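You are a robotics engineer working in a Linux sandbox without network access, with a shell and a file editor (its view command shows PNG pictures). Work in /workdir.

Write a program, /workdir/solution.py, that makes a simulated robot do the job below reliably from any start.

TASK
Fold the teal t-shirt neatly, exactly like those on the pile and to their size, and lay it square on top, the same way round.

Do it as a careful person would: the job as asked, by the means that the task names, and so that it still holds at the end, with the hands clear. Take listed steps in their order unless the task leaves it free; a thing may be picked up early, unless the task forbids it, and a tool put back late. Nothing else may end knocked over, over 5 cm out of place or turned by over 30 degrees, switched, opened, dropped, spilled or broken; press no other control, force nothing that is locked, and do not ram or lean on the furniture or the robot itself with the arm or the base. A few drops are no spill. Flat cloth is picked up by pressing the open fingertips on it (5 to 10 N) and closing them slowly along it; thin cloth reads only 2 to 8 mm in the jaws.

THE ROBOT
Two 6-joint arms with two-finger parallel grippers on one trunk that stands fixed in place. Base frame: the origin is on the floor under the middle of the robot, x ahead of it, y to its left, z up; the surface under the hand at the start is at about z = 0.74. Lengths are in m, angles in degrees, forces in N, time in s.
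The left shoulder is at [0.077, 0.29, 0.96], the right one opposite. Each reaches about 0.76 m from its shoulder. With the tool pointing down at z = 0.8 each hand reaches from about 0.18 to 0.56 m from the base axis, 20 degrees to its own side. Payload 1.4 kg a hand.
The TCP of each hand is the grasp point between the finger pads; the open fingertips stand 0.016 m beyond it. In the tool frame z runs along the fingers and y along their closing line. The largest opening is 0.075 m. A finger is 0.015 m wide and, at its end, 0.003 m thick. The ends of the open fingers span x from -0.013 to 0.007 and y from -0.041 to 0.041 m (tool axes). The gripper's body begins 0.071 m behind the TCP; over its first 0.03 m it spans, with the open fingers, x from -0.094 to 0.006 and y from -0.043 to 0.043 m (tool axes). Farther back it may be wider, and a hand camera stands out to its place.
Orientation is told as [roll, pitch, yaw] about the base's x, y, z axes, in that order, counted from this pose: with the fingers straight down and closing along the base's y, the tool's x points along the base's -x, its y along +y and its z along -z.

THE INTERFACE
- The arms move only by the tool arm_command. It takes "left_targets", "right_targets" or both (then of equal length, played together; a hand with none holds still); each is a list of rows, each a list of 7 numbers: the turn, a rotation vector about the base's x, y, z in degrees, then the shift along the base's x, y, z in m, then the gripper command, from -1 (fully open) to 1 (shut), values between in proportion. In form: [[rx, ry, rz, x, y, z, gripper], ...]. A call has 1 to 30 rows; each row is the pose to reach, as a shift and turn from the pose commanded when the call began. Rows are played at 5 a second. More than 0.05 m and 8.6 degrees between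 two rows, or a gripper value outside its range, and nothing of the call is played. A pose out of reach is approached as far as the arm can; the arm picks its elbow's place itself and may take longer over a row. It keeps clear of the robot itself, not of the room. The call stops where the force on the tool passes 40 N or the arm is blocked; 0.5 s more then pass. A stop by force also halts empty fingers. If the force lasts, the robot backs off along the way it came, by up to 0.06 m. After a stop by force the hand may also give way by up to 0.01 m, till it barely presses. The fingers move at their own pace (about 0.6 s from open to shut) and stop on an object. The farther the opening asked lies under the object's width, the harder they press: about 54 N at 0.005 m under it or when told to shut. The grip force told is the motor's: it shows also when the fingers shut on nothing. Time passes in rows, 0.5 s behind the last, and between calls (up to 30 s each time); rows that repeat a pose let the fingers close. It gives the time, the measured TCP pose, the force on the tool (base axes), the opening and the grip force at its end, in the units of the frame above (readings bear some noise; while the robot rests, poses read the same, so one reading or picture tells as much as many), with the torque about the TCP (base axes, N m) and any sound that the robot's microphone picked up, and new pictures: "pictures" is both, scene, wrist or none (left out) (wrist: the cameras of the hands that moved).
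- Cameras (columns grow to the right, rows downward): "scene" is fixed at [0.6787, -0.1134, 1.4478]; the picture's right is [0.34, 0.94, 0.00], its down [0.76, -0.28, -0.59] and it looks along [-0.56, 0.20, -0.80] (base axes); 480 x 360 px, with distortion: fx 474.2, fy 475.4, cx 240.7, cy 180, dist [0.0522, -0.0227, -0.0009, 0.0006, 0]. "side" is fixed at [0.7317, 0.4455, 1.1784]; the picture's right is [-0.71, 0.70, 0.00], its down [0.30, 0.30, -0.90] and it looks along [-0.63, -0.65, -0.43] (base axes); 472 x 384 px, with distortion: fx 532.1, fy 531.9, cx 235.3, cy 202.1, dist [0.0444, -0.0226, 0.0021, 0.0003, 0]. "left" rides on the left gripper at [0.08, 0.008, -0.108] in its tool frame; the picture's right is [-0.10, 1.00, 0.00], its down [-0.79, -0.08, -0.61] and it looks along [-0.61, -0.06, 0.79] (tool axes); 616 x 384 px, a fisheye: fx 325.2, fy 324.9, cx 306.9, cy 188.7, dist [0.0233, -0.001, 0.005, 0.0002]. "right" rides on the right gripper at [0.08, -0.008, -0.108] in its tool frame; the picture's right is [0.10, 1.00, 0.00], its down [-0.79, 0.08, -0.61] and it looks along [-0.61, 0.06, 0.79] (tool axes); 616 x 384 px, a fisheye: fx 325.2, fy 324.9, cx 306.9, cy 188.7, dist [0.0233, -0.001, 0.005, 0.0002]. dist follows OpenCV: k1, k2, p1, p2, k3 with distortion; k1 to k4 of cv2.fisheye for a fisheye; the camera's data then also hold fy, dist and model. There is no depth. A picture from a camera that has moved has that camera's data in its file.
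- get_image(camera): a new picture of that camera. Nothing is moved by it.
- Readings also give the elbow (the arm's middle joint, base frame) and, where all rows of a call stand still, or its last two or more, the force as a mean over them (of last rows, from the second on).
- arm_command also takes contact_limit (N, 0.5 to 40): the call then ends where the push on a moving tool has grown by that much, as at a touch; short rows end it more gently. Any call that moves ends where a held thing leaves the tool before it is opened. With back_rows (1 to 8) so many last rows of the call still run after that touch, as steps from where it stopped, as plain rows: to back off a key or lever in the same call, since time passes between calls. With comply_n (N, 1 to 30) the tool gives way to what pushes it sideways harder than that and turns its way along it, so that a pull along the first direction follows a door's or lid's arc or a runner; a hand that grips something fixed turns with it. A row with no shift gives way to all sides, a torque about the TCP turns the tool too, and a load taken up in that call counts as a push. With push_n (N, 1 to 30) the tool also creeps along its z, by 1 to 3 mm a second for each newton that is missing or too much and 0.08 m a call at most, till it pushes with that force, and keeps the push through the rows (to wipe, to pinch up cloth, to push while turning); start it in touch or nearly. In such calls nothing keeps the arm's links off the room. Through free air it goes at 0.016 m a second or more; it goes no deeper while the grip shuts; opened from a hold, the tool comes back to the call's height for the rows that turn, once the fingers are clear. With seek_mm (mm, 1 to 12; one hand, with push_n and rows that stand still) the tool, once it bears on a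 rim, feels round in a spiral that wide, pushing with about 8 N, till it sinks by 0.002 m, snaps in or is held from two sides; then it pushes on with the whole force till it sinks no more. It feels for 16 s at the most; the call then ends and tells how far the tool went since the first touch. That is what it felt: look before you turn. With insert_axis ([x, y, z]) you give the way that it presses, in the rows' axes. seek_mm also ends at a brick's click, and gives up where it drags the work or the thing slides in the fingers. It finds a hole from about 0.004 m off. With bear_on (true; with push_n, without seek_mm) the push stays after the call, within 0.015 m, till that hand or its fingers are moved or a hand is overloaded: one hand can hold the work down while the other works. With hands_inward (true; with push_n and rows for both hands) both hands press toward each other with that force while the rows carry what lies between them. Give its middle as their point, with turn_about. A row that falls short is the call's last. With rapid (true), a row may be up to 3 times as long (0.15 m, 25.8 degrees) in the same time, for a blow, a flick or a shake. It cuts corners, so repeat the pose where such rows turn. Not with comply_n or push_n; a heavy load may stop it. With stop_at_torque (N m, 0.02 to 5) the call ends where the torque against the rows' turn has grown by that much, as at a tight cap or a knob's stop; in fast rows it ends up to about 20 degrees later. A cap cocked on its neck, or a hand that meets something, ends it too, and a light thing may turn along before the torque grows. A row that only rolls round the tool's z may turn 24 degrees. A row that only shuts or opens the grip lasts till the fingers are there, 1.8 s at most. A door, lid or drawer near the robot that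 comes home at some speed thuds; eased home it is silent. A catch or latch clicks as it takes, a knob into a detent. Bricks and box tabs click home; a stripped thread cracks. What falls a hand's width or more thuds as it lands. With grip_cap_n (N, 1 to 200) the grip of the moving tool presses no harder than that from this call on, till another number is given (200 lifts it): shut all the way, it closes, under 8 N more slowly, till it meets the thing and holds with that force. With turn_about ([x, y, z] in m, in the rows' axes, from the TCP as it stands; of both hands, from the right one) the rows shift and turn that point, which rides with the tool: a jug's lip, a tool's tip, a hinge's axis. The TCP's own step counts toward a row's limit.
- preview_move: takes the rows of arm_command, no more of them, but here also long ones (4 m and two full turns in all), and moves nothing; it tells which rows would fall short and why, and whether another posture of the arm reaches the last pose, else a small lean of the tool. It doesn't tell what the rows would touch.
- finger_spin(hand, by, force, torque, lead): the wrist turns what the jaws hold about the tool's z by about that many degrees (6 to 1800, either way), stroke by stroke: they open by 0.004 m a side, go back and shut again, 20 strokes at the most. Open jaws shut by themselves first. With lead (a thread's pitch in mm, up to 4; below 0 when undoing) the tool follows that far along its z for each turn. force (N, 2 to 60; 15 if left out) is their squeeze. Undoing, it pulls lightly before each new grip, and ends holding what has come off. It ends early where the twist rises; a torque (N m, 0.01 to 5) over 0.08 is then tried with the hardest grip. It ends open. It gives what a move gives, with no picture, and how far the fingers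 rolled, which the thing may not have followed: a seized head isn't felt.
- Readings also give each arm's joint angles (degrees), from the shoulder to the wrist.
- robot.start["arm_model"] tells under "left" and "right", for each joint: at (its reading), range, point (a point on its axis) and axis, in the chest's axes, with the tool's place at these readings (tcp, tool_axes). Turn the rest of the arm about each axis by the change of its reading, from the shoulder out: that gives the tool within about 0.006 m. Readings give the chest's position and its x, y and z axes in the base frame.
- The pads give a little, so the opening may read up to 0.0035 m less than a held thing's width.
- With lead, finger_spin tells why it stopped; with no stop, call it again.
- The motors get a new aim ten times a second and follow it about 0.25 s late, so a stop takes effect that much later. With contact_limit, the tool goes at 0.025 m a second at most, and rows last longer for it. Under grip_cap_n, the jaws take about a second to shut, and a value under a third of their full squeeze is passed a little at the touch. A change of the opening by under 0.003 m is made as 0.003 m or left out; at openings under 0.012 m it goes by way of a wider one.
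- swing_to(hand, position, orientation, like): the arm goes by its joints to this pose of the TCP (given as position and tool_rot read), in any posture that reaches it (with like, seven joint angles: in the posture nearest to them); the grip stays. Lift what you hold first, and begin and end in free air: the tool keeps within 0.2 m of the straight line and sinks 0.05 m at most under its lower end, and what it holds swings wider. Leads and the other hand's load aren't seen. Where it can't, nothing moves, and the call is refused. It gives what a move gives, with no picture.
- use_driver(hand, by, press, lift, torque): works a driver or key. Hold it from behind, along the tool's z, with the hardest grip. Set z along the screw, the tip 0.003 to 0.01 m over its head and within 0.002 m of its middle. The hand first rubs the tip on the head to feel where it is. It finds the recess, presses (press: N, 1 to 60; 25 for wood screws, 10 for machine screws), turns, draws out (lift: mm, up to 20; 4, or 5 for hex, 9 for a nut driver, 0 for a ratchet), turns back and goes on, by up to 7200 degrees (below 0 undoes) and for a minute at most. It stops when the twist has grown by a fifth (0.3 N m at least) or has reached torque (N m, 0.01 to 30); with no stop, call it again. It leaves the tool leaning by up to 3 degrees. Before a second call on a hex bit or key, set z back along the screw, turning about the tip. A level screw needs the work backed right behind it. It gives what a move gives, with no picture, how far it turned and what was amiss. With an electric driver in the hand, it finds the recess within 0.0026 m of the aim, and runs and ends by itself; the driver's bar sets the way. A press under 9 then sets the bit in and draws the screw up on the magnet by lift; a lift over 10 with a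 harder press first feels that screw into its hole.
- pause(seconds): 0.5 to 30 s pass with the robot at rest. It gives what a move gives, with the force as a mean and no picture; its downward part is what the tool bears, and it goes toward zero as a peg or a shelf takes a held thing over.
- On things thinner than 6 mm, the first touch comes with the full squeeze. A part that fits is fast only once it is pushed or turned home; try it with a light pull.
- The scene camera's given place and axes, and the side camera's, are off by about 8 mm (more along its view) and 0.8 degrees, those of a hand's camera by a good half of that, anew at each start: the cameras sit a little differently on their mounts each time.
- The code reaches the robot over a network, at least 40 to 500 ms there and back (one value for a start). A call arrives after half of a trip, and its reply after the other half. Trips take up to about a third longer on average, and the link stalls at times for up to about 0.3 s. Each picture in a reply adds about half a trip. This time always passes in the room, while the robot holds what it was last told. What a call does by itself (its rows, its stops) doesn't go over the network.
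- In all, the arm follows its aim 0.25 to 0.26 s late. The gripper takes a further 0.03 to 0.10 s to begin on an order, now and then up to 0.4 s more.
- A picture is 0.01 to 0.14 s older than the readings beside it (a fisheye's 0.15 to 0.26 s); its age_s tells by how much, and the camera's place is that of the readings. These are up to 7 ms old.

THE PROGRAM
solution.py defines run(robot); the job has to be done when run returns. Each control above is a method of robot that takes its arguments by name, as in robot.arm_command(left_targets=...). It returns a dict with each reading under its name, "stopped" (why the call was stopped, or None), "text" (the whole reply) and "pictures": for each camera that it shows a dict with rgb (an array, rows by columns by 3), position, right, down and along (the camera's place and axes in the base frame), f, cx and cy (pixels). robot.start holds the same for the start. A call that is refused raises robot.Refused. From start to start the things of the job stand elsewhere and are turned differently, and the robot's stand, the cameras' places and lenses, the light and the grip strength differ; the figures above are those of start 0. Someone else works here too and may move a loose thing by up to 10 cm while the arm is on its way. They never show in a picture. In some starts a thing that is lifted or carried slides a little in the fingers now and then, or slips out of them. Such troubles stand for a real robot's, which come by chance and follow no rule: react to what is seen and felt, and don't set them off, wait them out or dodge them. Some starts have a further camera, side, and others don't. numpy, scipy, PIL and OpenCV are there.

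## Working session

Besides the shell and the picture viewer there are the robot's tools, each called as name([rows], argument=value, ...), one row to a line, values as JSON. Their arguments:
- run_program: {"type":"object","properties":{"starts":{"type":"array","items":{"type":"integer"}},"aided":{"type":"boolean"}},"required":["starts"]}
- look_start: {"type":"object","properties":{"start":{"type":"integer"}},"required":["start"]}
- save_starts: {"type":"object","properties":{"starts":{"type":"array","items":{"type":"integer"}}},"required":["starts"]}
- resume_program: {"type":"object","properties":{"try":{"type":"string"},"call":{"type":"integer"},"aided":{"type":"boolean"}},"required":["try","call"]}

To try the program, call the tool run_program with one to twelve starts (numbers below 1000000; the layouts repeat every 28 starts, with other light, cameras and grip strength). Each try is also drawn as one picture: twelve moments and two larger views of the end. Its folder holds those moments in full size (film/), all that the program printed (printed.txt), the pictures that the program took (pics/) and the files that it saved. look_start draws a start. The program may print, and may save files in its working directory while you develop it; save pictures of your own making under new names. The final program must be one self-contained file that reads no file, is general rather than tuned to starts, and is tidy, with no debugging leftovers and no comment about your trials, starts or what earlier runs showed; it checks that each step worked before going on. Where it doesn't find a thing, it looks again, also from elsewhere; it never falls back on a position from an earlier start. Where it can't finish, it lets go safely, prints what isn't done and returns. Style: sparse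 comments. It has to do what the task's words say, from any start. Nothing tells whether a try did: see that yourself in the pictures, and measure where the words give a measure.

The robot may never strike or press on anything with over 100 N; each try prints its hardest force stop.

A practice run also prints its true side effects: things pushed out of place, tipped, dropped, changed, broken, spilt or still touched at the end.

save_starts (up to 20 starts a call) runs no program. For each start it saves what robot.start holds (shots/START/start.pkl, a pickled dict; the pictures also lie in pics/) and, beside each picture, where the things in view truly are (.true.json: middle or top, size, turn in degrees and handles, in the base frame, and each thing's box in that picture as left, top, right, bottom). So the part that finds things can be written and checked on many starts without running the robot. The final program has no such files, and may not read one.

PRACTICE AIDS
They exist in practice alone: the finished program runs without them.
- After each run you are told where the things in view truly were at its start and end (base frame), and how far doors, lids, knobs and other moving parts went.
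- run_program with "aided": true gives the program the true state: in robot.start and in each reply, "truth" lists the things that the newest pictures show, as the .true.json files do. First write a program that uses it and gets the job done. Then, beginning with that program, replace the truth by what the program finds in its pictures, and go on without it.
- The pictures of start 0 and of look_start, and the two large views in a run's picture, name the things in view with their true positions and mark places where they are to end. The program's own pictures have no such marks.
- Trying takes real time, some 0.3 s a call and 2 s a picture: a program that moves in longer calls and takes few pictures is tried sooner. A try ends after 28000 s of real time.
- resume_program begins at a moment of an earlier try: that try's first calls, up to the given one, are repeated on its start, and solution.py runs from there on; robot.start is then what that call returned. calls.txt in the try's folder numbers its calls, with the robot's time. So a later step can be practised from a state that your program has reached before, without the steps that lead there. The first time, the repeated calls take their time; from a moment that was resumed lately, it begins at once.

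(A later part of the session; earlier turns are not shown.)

View /tmp/g.png

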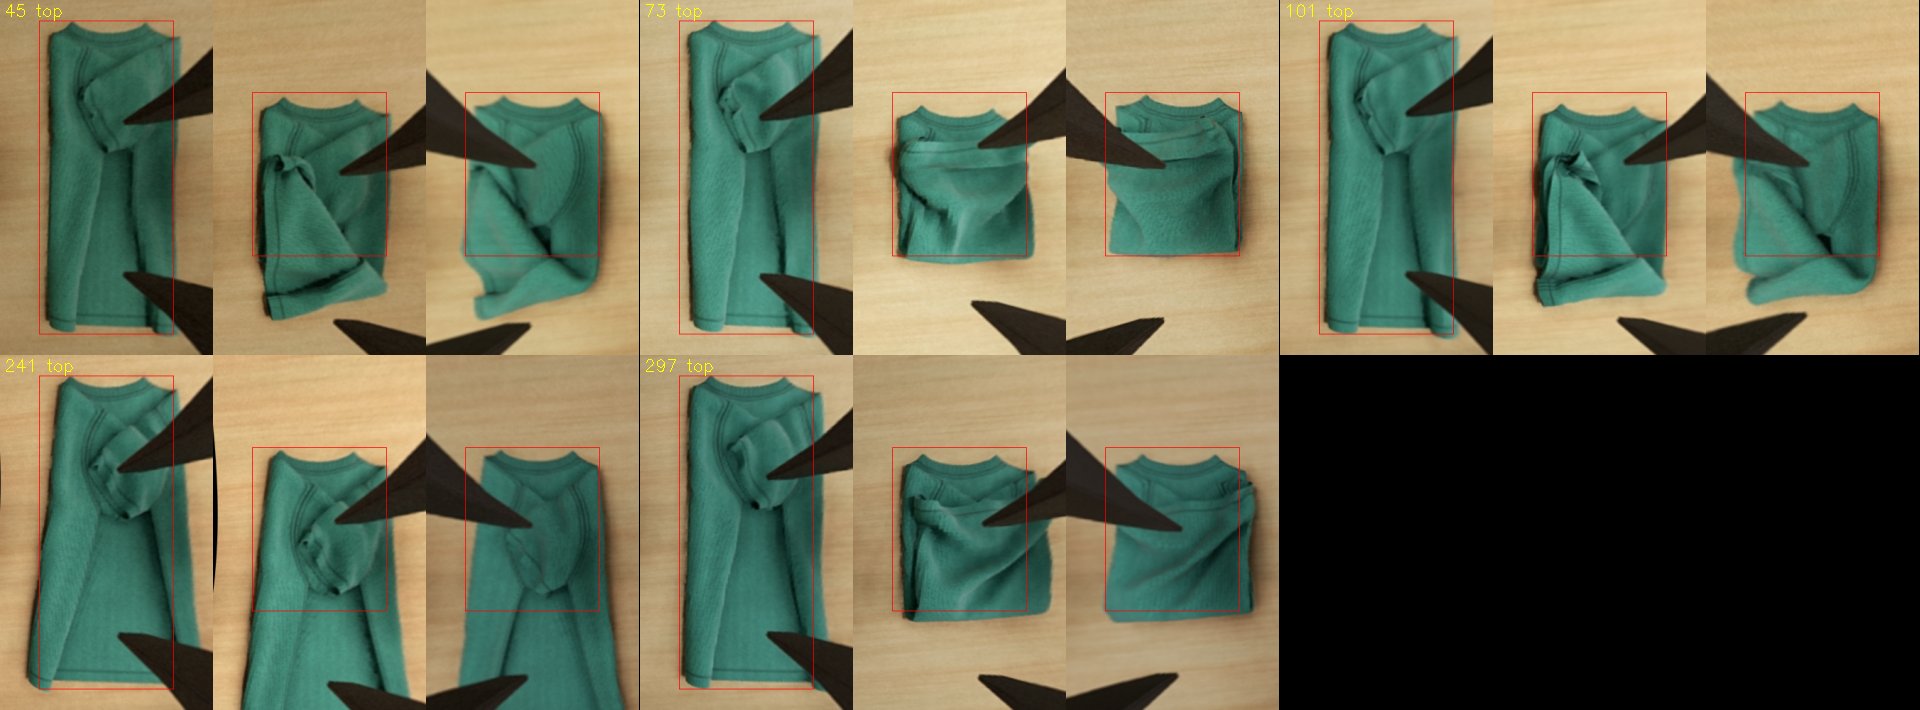

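```bash
cd /workdir/dev; ls -la; cat core.py
```

```text
total 256
drwxr-xr-x 2 agent agent   4096 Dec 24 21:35 .
drwxr-xr-x 7 agent agent   4096 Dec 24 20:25 ..
-rw-r--r-- 1 agent agent   2137 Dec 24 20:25 base0.py
-rw-r--r-- 1 agent agent   1580 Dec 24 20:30 cam.py
-rw-r--r-- 1 agent agent   9068 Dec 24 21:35 common.py
-rw-r--r-- 1 agent agent  16062 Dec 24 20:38 core.py
-rw-r--r-- 1 agent agent   2914 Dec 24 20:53 devlog.py
-rw-r--r-- 1 agent agent   1152 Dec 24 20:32 e1.py
-rw-r--r-- 1 agent agent    945 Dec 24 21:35 e10.py
-rw-r--r-- 1 agent agent   1603 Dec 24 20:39 e2.py
-rw-r--r-- 1 agent agent   2646 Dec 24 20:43 e3.py
-rw-r--r-- 1 agent agent   2696 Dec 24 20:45 e4.py
-rw-r--r-- 1 agent agent   3305 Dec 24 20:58 e5.py
-rw-r--r-- 1 agent agent   1158 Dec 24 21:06 e6.py
-rw-r--r-- 1 agent agent   3059 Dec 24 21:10 e7.py
-rw-r--r-- 1 agent agent    965 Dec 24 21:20 e8.py
-rw-r--r-- 1 agent agent   1987 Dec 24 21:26 e9.py
-rw-r--r-- 1 agent agent    823 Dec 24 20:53 grid.py
-rw-r--r-- 1 agent agent   1452 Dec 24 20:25 kin.py
-rw-r--r-- 1 agent agent   1082 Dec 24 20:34 lib.py
-rw-r--r-- 1 agent agent    579 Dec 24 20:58 mk.py
-rw-r--r-- 1 agent agent   5368 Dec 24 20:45 motion.py
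-rw-r--r-- 1 agent agent 101932 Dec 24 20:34 pnp.pkl
-rw-r--r-- 1 agent agent    984 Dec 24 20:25 reach.py
-rw-r--r-- 1 agent agent   1457 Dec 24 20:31 seg.py
-rwxr-xr-x 1 agent agent    405 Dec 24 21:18 show.sh
-rw-r--r-- 1 agent agent   1317 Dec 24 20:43 survey.py
-rw-r--r-- 1 agent agent    490 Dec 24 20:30 t1.py
-rw-r--r-- 1 agent agent   2525 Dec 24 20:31 t2.py
-rw-r--r-- 1 agent agent   1802 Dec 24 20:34 t3.py
-rw-r--r-- 1 agent agent   2048 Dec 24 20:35 t4.py
-rw-r--r-- 1 agent agent   1455 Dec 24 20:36 t5.py
-rw-r--r-- 1 agent agent    832 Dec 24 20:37 t6.py
-rw-r--r-- 1 agent agent   1579 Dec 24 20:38 t7.py
"""Fold the teal t-shirt like those on the pile and lay it on top of them."""
import cv2
import numpy as np
from scipy.optimize import least_squares
from scipy.spatial.transform import Rotation

HANDS = ("left", "right")
SIDE = {"left": 1, "right": -1}
UP = np.array([0.0, 0.0, 1.0])
TOOL_DOWN = np.diag([-1.0, 1.0, -1.0])
TABLE = 0.74
CLOTH = TABLE + 0.002
TIP = 0.016
FULL_OPENING = 0.075
JOINTS = [0, 1, 3, 4, 5, 6]
JOINT_STIFFNESS = np.array([80.0, 80.0, 80.0, 10.0, 10.0, 10.0])

# The shirt's left half: u runs from the hem to the collar, v to the left.
HALF_PATTERN = np.array([[0, .1665], [.260, .165], [.245, .2045], [.332, .2585], [.342, .253],
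                         [.397, .153], [.429, .074], [.443, .052], [.431, .033], [.427, 0]])
PATTERN = np.vstack([HALF_PATTERN, HALF_PATTERN[-2::-1] * [1, -1]])


class Unfinished(Exception):
    pass


# ---------------------------------------------------------------- geometry

def turn(vector):
    return Rotation.from_rotvec(vector).as_matrix()


def turn_vector(matrix):
    return Rotation.from_matrix(matrix).as_rotvec()


def orientation(roll, pitch, yaw):
    return Rotation.from_euler("xyz", [roll, pitch, yaw], degrees=True).as_matrix() @ TOOL_DOWN


def wrap(angle):
    return (angle + np.pi) % (2 * np.pi) - np.pi


def nearest_edge(points, polygon):
    """Signed distance to a clockwise polygon (outside positive) and the outward normal there."""
    step = np.roll(polygon, -1, 0) - polygon
    rel = points[:, None] - polygon
    along = np.clip((rel * step).sum(2) / (step * step).sum(1), 0, 1)
    off = rel - along[..., None] * step
    k = np.linalg.norm(off, axis=2).argmin(1)
    off, step = off[np.arange(len(points)), k], step[k]
    normal = np.c_[-step[:, 1], step[:, 0]] / np.linalg.norm(step, axis=1)[:, None]
    return np.linalg.norm(off, axis=1) * np.sign((off * normal).sum(1)), normal


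class Frame:
    """A place and heading on the table."""

    def __init__(self, x, y, angle):
        self.origin, self.angle = np.array([x, y, 0.0]), angle
        self.axes = turn(angle * UP)

    def at(self, u, v, z=TABLE):
        return self.origin + self.axes @ [u, v, z]

    def world(self, local):
        return np.asarray(local) @ self.axes[:2, :2].T + self.origin[:2]

    def local(self, points):
        return (np.asarray(points)[..., :2] - self.origin[:2]) @ self.axes[:2, :2]

    def moved(self, u, v, angle=0.0):
        return Frame(*self.at(u, v)[:2], self.angle + angle)

    def tool(self, yaw=0.0, lean=0.0, roll=0.0):
        """Tool orientation in degrees: lean is about the closing line, roll about the finger's width."""
        return self.axes @ orientation(roll, -lean, yaw)

    def gap(self, other, points):
        return np.linalg.norm(self.world(points) - other.world(points), axis=1).max()


# ---------------------------------------------------------------- arms

class Arm:
    """Kinematics of one arm, as its motors read and as it truly stands."""

    # Joint offsets, shift of the base, turn and shift of the camera on its mount.
    SPREAD = np.array([.012, .02, .02, .05, .04, .05] + [.015] * 3 + [.008] * 3 + [.004] * 3)

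    def __init__(self, start, hand):
        model, chest = start["arm_model"][hand], np.array(start["chest position"])
        self.hand = hand
        self.home = np.radians(model["at"])[JOINTS]
        self.range = np.radians(model["range"])[JOINTS]
        self.points = np.array(model["point"])[JOINTS] + chest
        self.axes = np.array(model["axis"], float)[JOINTS]
        self.axes /= np.linalg.norm(self.axes, axis=1)[:, None]
        self.tcp = np.array(model["tcp"]) + chest
        self.tool = Rotation.from_matrix(np.array(model["tool_axes"]).T).as_matrix()
        self.errors = np.zeros(15)
        picture = start["pictures"][hand]
        position, axes = self.forward(self.joints(start))[:2]
        self.mount = axes.T @ (picture["position"] - position), axes.T @ picture_axes(picture)

    def joints(self, reply):
        return np.radians(reply[self.hand + "_joint angles"])[JOINTS]

    def forward(self, q):
        """TCP, tool axes and Jacobian for joint angles."""
        axes, shift, points, directions = np.eye(3), np.zeros(3), [], []
        for point, axis, step in zip(self.points, self.axes, turn(self.axes * (q - self.home)[:, None])):
            points.append(axes @ point + shift)
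            directions.append(axes @ axis)
            shift, axes = shift + axes @ (point - step @ point), axes @ step
        tcp = axes @ self.tcp + shift
        return tcp, axes @ self.tool, np.vstack([np.cross(directions, tcp - points).T, np.transpose(directions)])

    def true_pose(self, q, errors=None):
        errors = self.errors if errors is None else errors
        position, axes, _ = self.forward(q + errors[:6])
        return position + errors[6:9], axes

    def true_mount(self, errors):
        return self.mount[0] + errors[12:15], turn(errors[9:12]) @ self.mount[1]

    def camera(self, q, errors=None):
        errors = self.errors if errors is None else errors
        position, axes = self.true_pose(q, errors)
        shift, tilt = self.true_mount(errors)
        return position + axes @ shift, axes @ tilt

    def solve(self, position, axes, q=None):
        """Joint readings at which the tool truly has this pose, and by how much it falls short."""
        if q is None:
            out = position - self.points[0]
            q = np.array([np.arctan2(out[1], out[0]) * self.axes[0, 2], 0.4, 1.7, 0.7, np.pi / 2, 0])
        weight = np.array([1, 1, 1, .2, .2, .2])
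        for _ in range(40):
            here, facing, jacobian = self.forward(q + self.errors[:6])
            miss = weight * np.r_[position - here - self.errors[6:9], turn_vector(axes @ facing.T)]
            if np.linalg.norm(miss) < 2e-4:
                break
            jacobian = jacobian * weight[:, None]
            step = np.linalg.solve(jacobian.T @ jacobian + 1e-4 * np.eye(6), jacobian.T @ miss)
            q = np.clip(q + step * min(1, 0.4 / np.abs(step).max()), *self.range.T)
        return q, np.linalg.norm(miss)

    def reaches(self, position, axes, elbow=22):
        q, miss = self.solve(position, axes)
        room = np.minimum(q - self.range[:, 0], self.range[:, 1] - q).min()
        return miss < 1e-3 and room > 0.04 and q[2] > np.radians(elbow)


# ---------------------------------------------------------------- pictures

def picture_axes(picture):
    return Rotation.from_matrix(np.array([picture[k] for k in ("right", "down", "along")]).T).as_matrix()


class View:
    """A hand camera's picture with the camera's true pose."""

    def __init__(self, reply, arm):
        picture = reply["pictures"][arm.hand]
        self.arm, self.q, self.rgb = arm, arm.joints(reply), picture["rgb"]
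        self.focal = np.array([picture["f"], picture["fy"]])
        self.centre = np.array([picture["cx"], picture["cy"]])
        self.lens = np.r_[np.asarray(picture["dist"])[::-1], 1]
        self.position, self.axes = arm.camera(self.q)
        r, g, b = np.moveaxis(cv2.GaussianBlur(self.rgb.astype(np.float32), (0, 0), 0.8), 2, 0)
        self.teal = (g - r > 0.16 * (g + r) + 3) & (g > 0.85 * b)
        self.wood = (r - b > 0.07 * (r + b)) & (r > g) & (r > 75)
        self.rim = self.rays(self.rim_pixels())

    def rays(self, pixels):
        m = (pixels - self.centre) / self.focal
        radius = np.linalg.norm(m, axis=1) + 1e-12
        angle = radius
        for _ in range(6):
            angle = radius / np.polyval(self.lens, angle ** 2)
        return np.c_[m * (np.sin(angle) / radius)[:, None], np.cos(angle)]

    def pixels(self, local):
        radius = np.linalg.norm(local[..., :2], axis=-1) + 1e-12
        angle = np.arctan2(radius, local[..., 2])
        return local[..., :2] * (angle * np.polyval(self.lens, angle ** 2) / radius)[..., None] * self.focal + self.centre

    def sample(self, image, points):
        """An image's values at a grid of points in the room; 0 out of sight."""
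        pixels = self.pixels((points - self.position) @ self.axes).astype(np.float32)
        return cv2.remap(image.astype(np.float32), pixels[..., 0], pixels[..., 1], cv2.INTER_LINEAR)

    def rim_at(self, z):
        """Where the rays along the cloth's rim meet a level, and how far off that is."""
        rays = self.rim @ self.axes.T
        rays = rays[rays[:, 2] < -0.2]
        reach = (z - self.position[2]) / rays[:, 2]
        return self.position + rays * reach[:, None], reach

    def rim_pixels(self):
        """Sub-pixel points where teal cloth borders on the wooden table."""
        mask = cv2.morphologyEx(self.teal.astype(np.uint8), cv2.MORPH_OPEN, np.ones((3, 3), np.uint8))
        contours = [c[:, 0] for c in cv2.findContours(mask, cv2.RETR_EXTERNAL, cv2.CHAIN_APPROX_NONE)[0] if len(c) > 60]
        if not contours:
            return np.zeros((0, 2))
        points = np.vstack(contours)[::3]
        soft = cv2.GaussianBlur(mask.astype(np.float32), (0, 0), 2.0)
        outward = -np.stack([cv2.Sobel(soft, cv2.CV_32F, *d)[points[:, 1], points[:, 0]] for d in ((1, 0), (0, 1))], 1)
        outward /= np.linalg.norm(outward, axis=1)[:, None] + 1e-9
        steps = np.arange(-3, 6.01, 0.5)
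        lines = (points[:, None] + steps[:, None] * outward[:, None]).astype(np.float32)

        def across(image):
            return cv2.remap(image.astype(np.float32), lines[..., 0], lines[..., 1], cv2.INTER_LINEAR)

        good = (across(self.wood)[:, -4:].min(1) > 0.5) & (across(self.teal)[:, 0] > 0.5)
        red = across(cv2.GaussianBlur(self.rgb[..., 0].astype(np.float32), (0, 0), 0.6))
        low, high = red[:, :3].mean(1, keepdims=True), red[:, -4:].mean(1, keepdims=True)
        edge = steps[-1] + 0.25 - 0.5 * np.clip((red - low) / np.maximum(high - low, 10), 0, 1).sum(1)
        return (points + edge[:, None] * outward)[good]

    def fingertips(self):
        """Pairs of an open fingertip's place in the tool frame and the ray on which it is seen."""
        light = cv2.GaussianBlur(self.rgb.max(2).astype(np.float32), (0, 0), 0.7)
        found = []
        for y in (-0.040, 0.040):
            tip = np.array([0.0045, y, TIP])
            column, row = self.pixels((tip - self.arm.mount[0]) @ self.arm.mount[1]).astype(int) - 40
            window = light[row:row + 90, column:column + 80]
            dark, behind = np.percentile(window, 5), np.percentile(window[:10], 30)
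            labels = cv2.connectedComponents((window < (dark + behind) / 2).astype(np.uint8))[1]
            rows, columns = np.nonzero(labels == np.bincount(labels[-1][labels[-1] > 0], minlength=2).argmax())
            if behind > 2 * dark and len(rows) and rows.min() > 3:
                pixel = [columns[rows <= rows.min() + 2].mean() + column, rows.min() + row - 0.5]
                found.append((tip, self.rays(np.array([pixel]))[0]))
        return found


def table_grid(step, z):
    x, y = np.meshgrid(np.arange(0.0, 1.0, step), np.arange(-0.85, 0.7, step), indexing="ij")
    return np.dstack([x, y, np.full_like(x, z)])


def find_shape(views, polygon, angles, z=CLOTH):
    """The frame in which a polygon best covers teal with bare table round it, and a score up to 1."""
    step, size = 0.006, 57
    grid = table_grid(step, z)
    teal, wood = (sum(v.sample(getattr(v, kind), grid) for v in views) for kind in ("teal", "wood"))
    evidence = np.pad((teal - wood) / np.maximum(teal + wood, 1), size).astype(np.float32)
    middle = (polygon.min(0) + polygon.max(0)) / 2
    best = (-np.inf, None)
    for angle in angles:
        corners = Frame(0, 0, angle).world(polygon - middle) / step + size
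        inside = cv2.fillPoly(np.zeros((2 * size + 1,) * 2, np.uint8), [np.int32(corners[:, ::-1].round())], 1)
        kernel = 2.0 * inside - cv2.dilate(inside, cv2.getStructuringElement(cv2.MORPH_ELLIPSE, (11, 11)))
        scores = cv2.matchTemplate(evidence, kernel.astype(np.float32), cv2.TM_CCORR) / np.abs(kernel).sum()
        i, j = np.unravel_index(scores.argmax(), scores.shape)
        if scores[i, j] > best[0]:
            best = (scores[i, j], Frame(*grid[i, j, :2], angle).moved(*-middle))
    return best[1], best[0]


def fit_shape(views, outline, frame, sizes=(), slack=(), z=CLOTH):
    """Fits a frame and the sizes of outline(*sizes) to the rims in view; also gives the rim in that frame."""
    points, reach = (np.concatenate(part) for part in zip(*(v.rim_at(z) for v in views)))
    near = np.abs(nearest_edge(frame.local(points), outline(*sizes))[0]) < 0.05
    points, noise = points[near], 0.001 + 0.004 * reach[near]
    if len(points) < 40:
        return None

    def misses(x):
        off = nearest_edge(Frame(*x[:3]).local(points), outline(*x[3:]))[0]
        return np.r_[off / noise, (x[3:] - sizes) / slack]

    x = np.r_[frame.origin[:2], frame.angle, sizes]
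    for scale in (5, 1.5):
        x = least_squares(misses, x, loss="cauchy", f_scale=scale, x_scale=0.01, max_nfev=25).x
    return Frame(*x[:3]), x[3:], Frame(*x[:3]).local(points)


# ---------------------------------------------------------------- calibration on the flat shirt

def camera_over_shirt(view, shirt):
    """The camera's pose in the shirt's frame from the outline alone, with its weight; None if too little fits."""
    position, axes = shirt.axes.T @ (view.position - shirt.origin), shirt.axes.T @ view.axes
    prior, drift = np.diag([1 / .06 ** 2] * 3 + [1 / .04 ** 2] * 3), np.zeros(6)
    for scale in np.r_[np.geomspace(0.04, 0.003, 14), [0.003] * 4]:
        rays = view.rim @ axes.T
        rays = rays[rays[:, 2] < -0.15]
        if len(rays) < 50:
            return None
        reach = (CLOTH - position[2]) / rays[:, 2]
        off, normal = nearest_edge((position + rays * reach[:, None])[:, :2], PATTERN)
        slope = np.c_[normal, -(normal * rays[:, :2]).sum(1) / rays[:, 2]]
        gain = 1 / (reach * np.linalg.norm(slope, axis=1))
        jacobian = np.c_[np.cross(rays, slope) * reach[:, None], slope] * gain[:, None]
        off = off * gain
        weight = 1 / (1 + (off / scale) ** 2) ** 2 / scale ** 2
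        information = jacobian.T @ (jacobian * weight[:, None])
        step = -np.linalg.solve(information + prior, jacobian.T @ (off * weight) + prior @ drift)
        position, axes, drift = position + step[3:], turn(step[:3]) @ axes, drift + step
    if (np.abs(off) < 0.004).sum() < max(50, 0.35 * len(off)):
        return None
    spread = np.linalg.inv(information + 0.01 * prior) + np.diag([.003 ** 2] * 3 + [.001 ** 2] * 3)
    return position, axes, np.linalg.cholesky(np.linalg.inv(spread)).T


def calibrate(arms, sightings, shirts):
    """Fits both arms' errors to sightings (view, number of the shirt's place, camera pose); gives the places."""
    tips = [(view.arm.hand, *pair) for view, _, _ in sightings for pair in view.fingertips()]

    def misses(x):
        errors = dict(zip(HANDS, x[:30].reshape(2, 15)))
        frames = [Frame(*place) for place in x[30:].reshape(-1, 3)]
        parts = []
        for view, k, (position, axes, weight) in sightings:
            here, facing = view.arm.camera(view.q, errors[view.arm.hand])
            back = frames[k].axes.T
            parts.append(weight @ np.r_[turn_vector(back @ facing @ axes.T), back @ (here - frames[k].origin) - position])
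        mounts = {hand: arms[hand].true_mount(errors[hand]) for hand in HANDS}
        for hand, tip, ray in tips:
            parts.append(np.cross(mounts[hand][1] @ ray, tip - mounts[hand][0]) / 0.001)
        return np.concatenate(parts + [errors[hand] / Arm.SPREAD for hand in HANDS])

    x = np.r_[arms["left"].errors, arms["right"].errors, np.ravel([[*s.origin[:2], s.angle] for s in shirts])]
    fit = least_squares(misses, x, loss="soft_l1", f_scale=2.0, x_scale=0.01, max_nfev=15)
    for hand, errors in zip(HANDS, fit.x[:30].reshape(2, 15)):
        arms[hand].errors = errors
    worst = np.linalg.norm(fit.fun[:6 * len(sightings)].reshape(-1, 6), axis=1)
    return [Frame(*place) for place in fit.x[30:].reshape(-1, 3)], worst
```

```bash
cd /workdir/dev; cat motion.py survey.py devlog.py; cat mk.py show.sh lib.py
```

```text
# ---------------------------------------------------------------- motion

class Aim:
    """Where the middle between the fingertips is to be, with the opening and the downward press."""

    def __init__(self, tip, axes, opening=FULL_OPENING, press=0.0):
        self.tip, self.axes, self.opening, self.press = np.asarray(tip, float), axes, opening, press

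    @property
    def tcp(self):
        return self.tip - TIP * self.axes[:, 2]

    def but(self, shift=0.0, **changes):
        aim = Aim(**{**vars(self), **changes})
        aim.tip = aim.tip + shift
        return aim

    def toward(self, other, t):
        axes = turn(t * turn_vector(other.axes @ self.axes.T)) @ self.axes
        return Aim(self.tip + t * (other.tip - self.tip), axes,
                   self.opening + t * (other.opening - self.opening), self.press + t * (other.press - self.press))


class Robot:
    """Moves the hands to true poses and keeps track of what they were last told."""

    def __init__(self, robot):
        self.robot, self.reply = robot, robot.start
        self.arms = {hand: Arm(robot.start, hand) for hand in HANDS}
        self.told, self.aims = {}, {}
        self.trim = {hand: np.zeros(3) for hand in HANDS}
        for hand in HANDS:
            self.forget(hand)

    def where(self, hand):
        arm = self.arms[hand]
        position, axes = arm.true_pose(arm.joints(self.reply))
        return Aim(position + TIP * axes[:, 2], axes, self.opening(hand))

    def opening(self, hand):
        return self.reply[hand + "_gripper_width"]

    def forget(self, hand):
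        """Takes the hand's reading for its command, where that has become unknown."""
        arm = self.arms[hand]
        self.told[hand] = arm.joints(self.reply)
        self.aims[hand] = self.where(hand).but(opening=self.aims[hand].opening if hand in self.aims else self.opening(hand))

    def recalibrated(self):
        for hand, arm in self.arms.items():
            position, axes = arm.true_pose(self.told[hand])
            self.aims[hand] = self.aims[hand].but(tip=position + TIP * axes[:, 2], axes=axes)

    def joints_for(self, hand, aim, near):
        arm = self.arms[hand]
        q, miss = arm.solve(aim.tcp + self.trim[hand], aim.axes, near)
        if miss > 0.01:
            raise Unfinished(f"the {hand} hand cannot reach {aim.tip.round(2)}")
        return q - aim.press * arm.forward(q)[2][2] / JOINT_STIFFNESS

    def steps(self, legs, pace):
        """Cuts legs, each {hand: aim} with an optional least number of rows, into joint angles and openings."""
        hands = [hand for hand in HANDS if any(hand in leg for leg in legs)]
        aims, rows = dict(self.aims), {hand: [] for hand in hands}
        for leg in legs:
            goals = {hand: leg.get(hand, aims[hand]) for hand in hands}
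            count = leg.get("rows", 1)
            for hand, goal in goals.items():
                count = max(count, np.linalg.norm(goal.tcp - aims[hand].tcp) / pace,
                            np.linalg.norm(turn_vector(goal.axes @ aims[hand].axes.T)) / np.radians(7.5)
                            + abs(goal.press - aims[hand].press) / 3.5)
            count = int(np.ceil(count))
            for hand, goal in goals.items():
                for i in range(1, count + 1):
                    aim = aims[hand].toward(goal, i / count)
                    near = rows[hand][-1][0] if rows[hand] else self.told[hand]
                    rows[hand].append((self.joints_for(hand, aim, near), aim))
            aims.update(goals)
        return rows

    def targets(self, rows):
        targets = {}
        for hand, path in rows.items():
            origin, axes, _ = self.arms[hand].forward(self.told[hand])
            targets[hand + "_targets"] = lines = []
            for q, aim in path:
                position, facing, _ = self.arms[hand].forward(q)
                grip = np.clip(1 - 2 * aim.opening / FULL_OPENING, -1, 1)
                lines.append([*np.degrees(turn_vector(facing @ axes.T)).tolist(), *(position - origin).tolist(), float(grip)])
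        return targets

    def move(self, *legs, pace=0.04, look=False):
        """Plays the legs; False if the robot stopped or fell short on the way."""
        rows = self.steps(legs, pace)
        total = len(next(iter(rows.values())))
        size = int(np.ceil(total / np.ceil(total / 30)))
        for first in range(0, total, size):
            part = {hand: path[first:first + size] for hand, path in rows.items()}
            pictures = {"pictures": "wrist"} if look and first + size >= total else {}
            self.reply = self.robot.arm_command(**self.targets(part), **pictures)
            short = [hand for hand in part if f"{hand} hand out of reach" in self.reply["text"]]
            for hand, path in part.items():
                self.told[hand], self.aims[hand] = path[-1]
                if self.reply["stopped"] or hand in short:
                    self.forget(hand)
            if self.reply["stopped"] or short:
                return False
        return True

    def look(self, *legs, pace=0.04):
        """Moves, comes to rest and gives the views of the hands that moved."""
        if not self.move(*legs, {"rows": 2}, pace=pace, look=True):
            return []
        return [View(self.reply, self.arms[hand]) for hand in HANDS if hand in self.reply["pictures"]]


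# ---------------------------------------------------------------- looking

def facing(hand, x, y, z, target, lean=0.0, twist=0.0):
    """A pose on the hand's own side from which its camera faces a point."""
    tip = np.array([x, SIDE[hand] * y, z])
    heading = np.arctan2(*(target[:2] - tip[:2])[::-1]) + SIDE[hand] * np.radians(twist)
    out = tip - [0.06, SIDE[hand] * 0.3, z]
    return Aim(tip, turn(np.radians(lean) * np.cross(out, UP) / np.linalg.norm(out)) @ turn(heading * UP) @ TOOL_DOWN)


SURVEY = [(0.27, 0.14, 0.98, 0, 0), (0.30, 0.11, 0.86, 0, 10), (0.40, 0.27, 0.90, 0, 0), (0.55, 0.24, 0.90, 25, 0), (0.27, 0.20, 0.90, 18, -15)]


def survey(robot):
    """Finds the flat shirt and calibrates both arms on its outline."""
    views = [View(robot.reply, arm) for arm in robot.arms.values()]
    shirt, score = find_shape(views, PATTERN, np.radians(np.arange(-180, 180, 6)))
    sightings = []
    for x, y, z, lean, twist in SURVEY:
        views += robot.look({hand: facing(hand, x, y, z, shirt.at(0.2, 0), lean, twist) for hand in HANDS})
    sightings = [(v, 0, camera_over_shirt(v, shirt)) for v in views]
    (shirt,), worst = calibrate(robot.arms, [s for s in sightings if s[2]], [shirt])
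    robot.recalibrated()
    robot.robot.say('calib', len(views), worst.round(1))
    return shirt


import time as _time, pickle as _pickle
class Logged:
    def __init__(s,robot):
        s.r=robot;s.start=robot.start;s.Refused=robot.Refused;s.log=[('start',{},robot.start)];s.f=open('trace.txt','w');s.n=0
    def say(s,*a): print(*a,file=s.f,flush=True)
    def __getattr__(s,name):
        def call(**kw):
            t=_time.time();r=getattr(s.r,name)(**kw);s.n+=1;s.log.append((name,kw,r))
            line='#%d %s t=%s wall %.0f %s'%(s.n,name,r.get('t'),_time.time()-t,r.get('stopped') or '')
            for h in HANDS:
                if h+'_targets' in kw and name=='arm_command':
                    line+=' | %s n%d %s F%s w%.1f g%.0f'%(h[0],len(kw[h+'_targets']),np.round(r[h+'_position'],3).tolist(),np.round(r[h+'_contact_force']).astype(int).tolist(),r[h+'_gripper_width']*1e3,r[h+'_grip_force'])
            for l in r['text'].split('\n'):
                k=l.split(':')[0]
                if not any(k.endswith(x) for x in ('position','tool_rot','force','torque','width','angles','elbow','axes','z of')) and k!='t': line+='\n      ! '+l[:250]
            s.say(line);return r
        return call
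    def truth(s):
        for _,_,r in s.log[::-1]:
            for t in r.get('truth') or []:
                if t['name']=='teal t-shirt': return t
    def save(s): _pickle.dump(s.log,open('log.pkl','wb'))
def layout(robot):
    c=[t for t in robot.start['truth'] if t['name']=='teal t-shirt'][0]['centre'][:2]
    L=[[0.448,0.027],[0.503,0.077],[0.555,0.153],[0.432,0.071],[0.507,0.106],[0.485,0.113],[0.513,-0.094],[0.464,0.094],[0.537,0.097],[0.464,0.131],[0.484,0.074],[0.457,0.138],[0.48,-0.055],[0.474,0.005],[0.477,-0.042],[0.476,0.078],[0.574,0.123],[0.448,0.002],[0.487,0.001],[0.486,-0.007],[0.458,0.11],[0.516,0.046],[0.519,0.052],[0.537,0.06],[0.49,0.125],[0.423,-0.094],[0.44,0.122],[0.494,-0.035]]
    return int(np.linalg.norm(np.array(L)-c,axis=1).argmin())

def topview(views,frame,name,z=CLOTH,lines=(),half=0.28,top=0.5,low=-0.06):
    u,v=np.meshgrid(np.arange(top,low,-0.001),np.arange(half,-half,-0.001),indexing='ij')
    P=np.dstack([frame.world(np.dstack([u,v])),np.full_like(u,z)]);ims=[]
    for w in views:
        im=w.sample(w.rgb,P).astype(np.uint8)[:,:,::-1].copy()
        for l in lines: cv2.polylines(im,[np.int32(np.c_[(half-np.array(l)[:,1])*1000,(top-np.array(l)[:,0])*1000])],True,(0,0,255),1)
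        ims.append(im)
    cv2.imwrite(name+'.png',np.hstack(ims))
def tr(raw,frame,tag=''):
    t=raw.truth()
    if t: raw.say('TRUTH',tag,{k:((frame.local(np.array(v))*1000).round().astype(int).tolist() if k in('own_corners','neck') else v) for k,v in t.items() if k not in('name','corners','box')})
def run(raw):
    raw=Logged(raw);np.set_printoptions(suppress=True,linewidth=200,precision=4)
    try: experiment(raw)
    except Exception:
        import traceback;raw.say(traceback.format_exc());print(traceback.format_exc()[-300:])
    finally: raw.save()
import sys,pickle,glob,os
keys={}
for f in glob.glob('/workdir/shots/*/start.pkl'):
    p=pickle.load(open(f,'rb'));keys[tuple(map(float,list(p['left_joint angles'][:4])+list(p['right_joint angles'][:4])))]=int(f.split('/')[-2])
src=''.join(open('/workdir/dev/'+n).read() for n in sys.argv[1:])
src+='\nKEYS=%r\ndef number(raw):\n    p=raw.start;k=np.array(list(p["left_joint angles"][:4])+list(p["right_joint angles"][:4]));return KEYS[min(KEYS,key=lambda c:np.abs(k-c).sum())]\n'%keys
open('/workdir/solution.py','w').write(src);compile(src,'s','exec');print(len(keys),'keys')
#!/bin/bash
# show.sh cols width file...
cd /workdir/runs; R=$(ls | tail -1 | cut -c1-3); c=$1; w=$2; shift; shift
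fs=""; for d in $(ls -dv ${R}_start*); do for f in "$@"; do fs="$fs $d/$f"; done; done
python3 ../dev/grid.py /tmp/g.png $c $w $fs
grep -E 'TRUTH|Error|>.Unfinished|! [^ts]|^#.*stop' $(ls -v ${R}_start*/trace.txt) | sed 's/.*_start//; s/.trace.txt:/ /; s/.centre.*top_z/top/' | cut -c1-240
from kin import *
import pickle,json,glob,os
exec(open('/workdir/dev/cam.py').read())
def shot(s): return pickle.load(open(f'/workdir/shots/{s}/start.pkl','rb'))
def truth(s):
    sh=None;pl=None
    for f in glob.glob(f'/workdir/shots/{s}/pics/*.true.json'):
        for x in json.load(open(f))['things']:
            if 'neck' in x: sh=x
            elif pl is None or x['centre'][2]>pl['centre'][2]: pl=x
    return sh,pl
def loadpic(f):
    d=json.load(open(f[:-4]+'.json')); d['rgb']=cv2.imread(f)[:,:,::-1].copy(); return d
exec(open('/workdir/dev/seg.py').read())
from scipy.optimize import least_squares
HALF=np.array([[0,.1665],[.2602,.165],[.2453,.2045],[.332,.2585],[.342,.253],[.397,.153],[.429,.074],[.443,.052],[.431,.033],[.427,0]])
def poly(h): return np.vstack([h,h[-2::-1]*[1,-1]])
def sdist(P,poly):
    a=poly;b=np.roll(poly,-1,0);d=b-a
    t=np.clip(((P[:,None]-a)*d).sum(2)/(d*d).sum(1),0,1)
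    e=P[:,None]-(a+t[...,None]*d);D=np.linalg.norm(e,axis=2);k=D.argmin(1);i=np.arange(len(P))
    return D[i,k]*np.sign(d[k,0]*e[i,k,1]-d[k,1]*e[i,k,0])
PL=poly(HALF)
```

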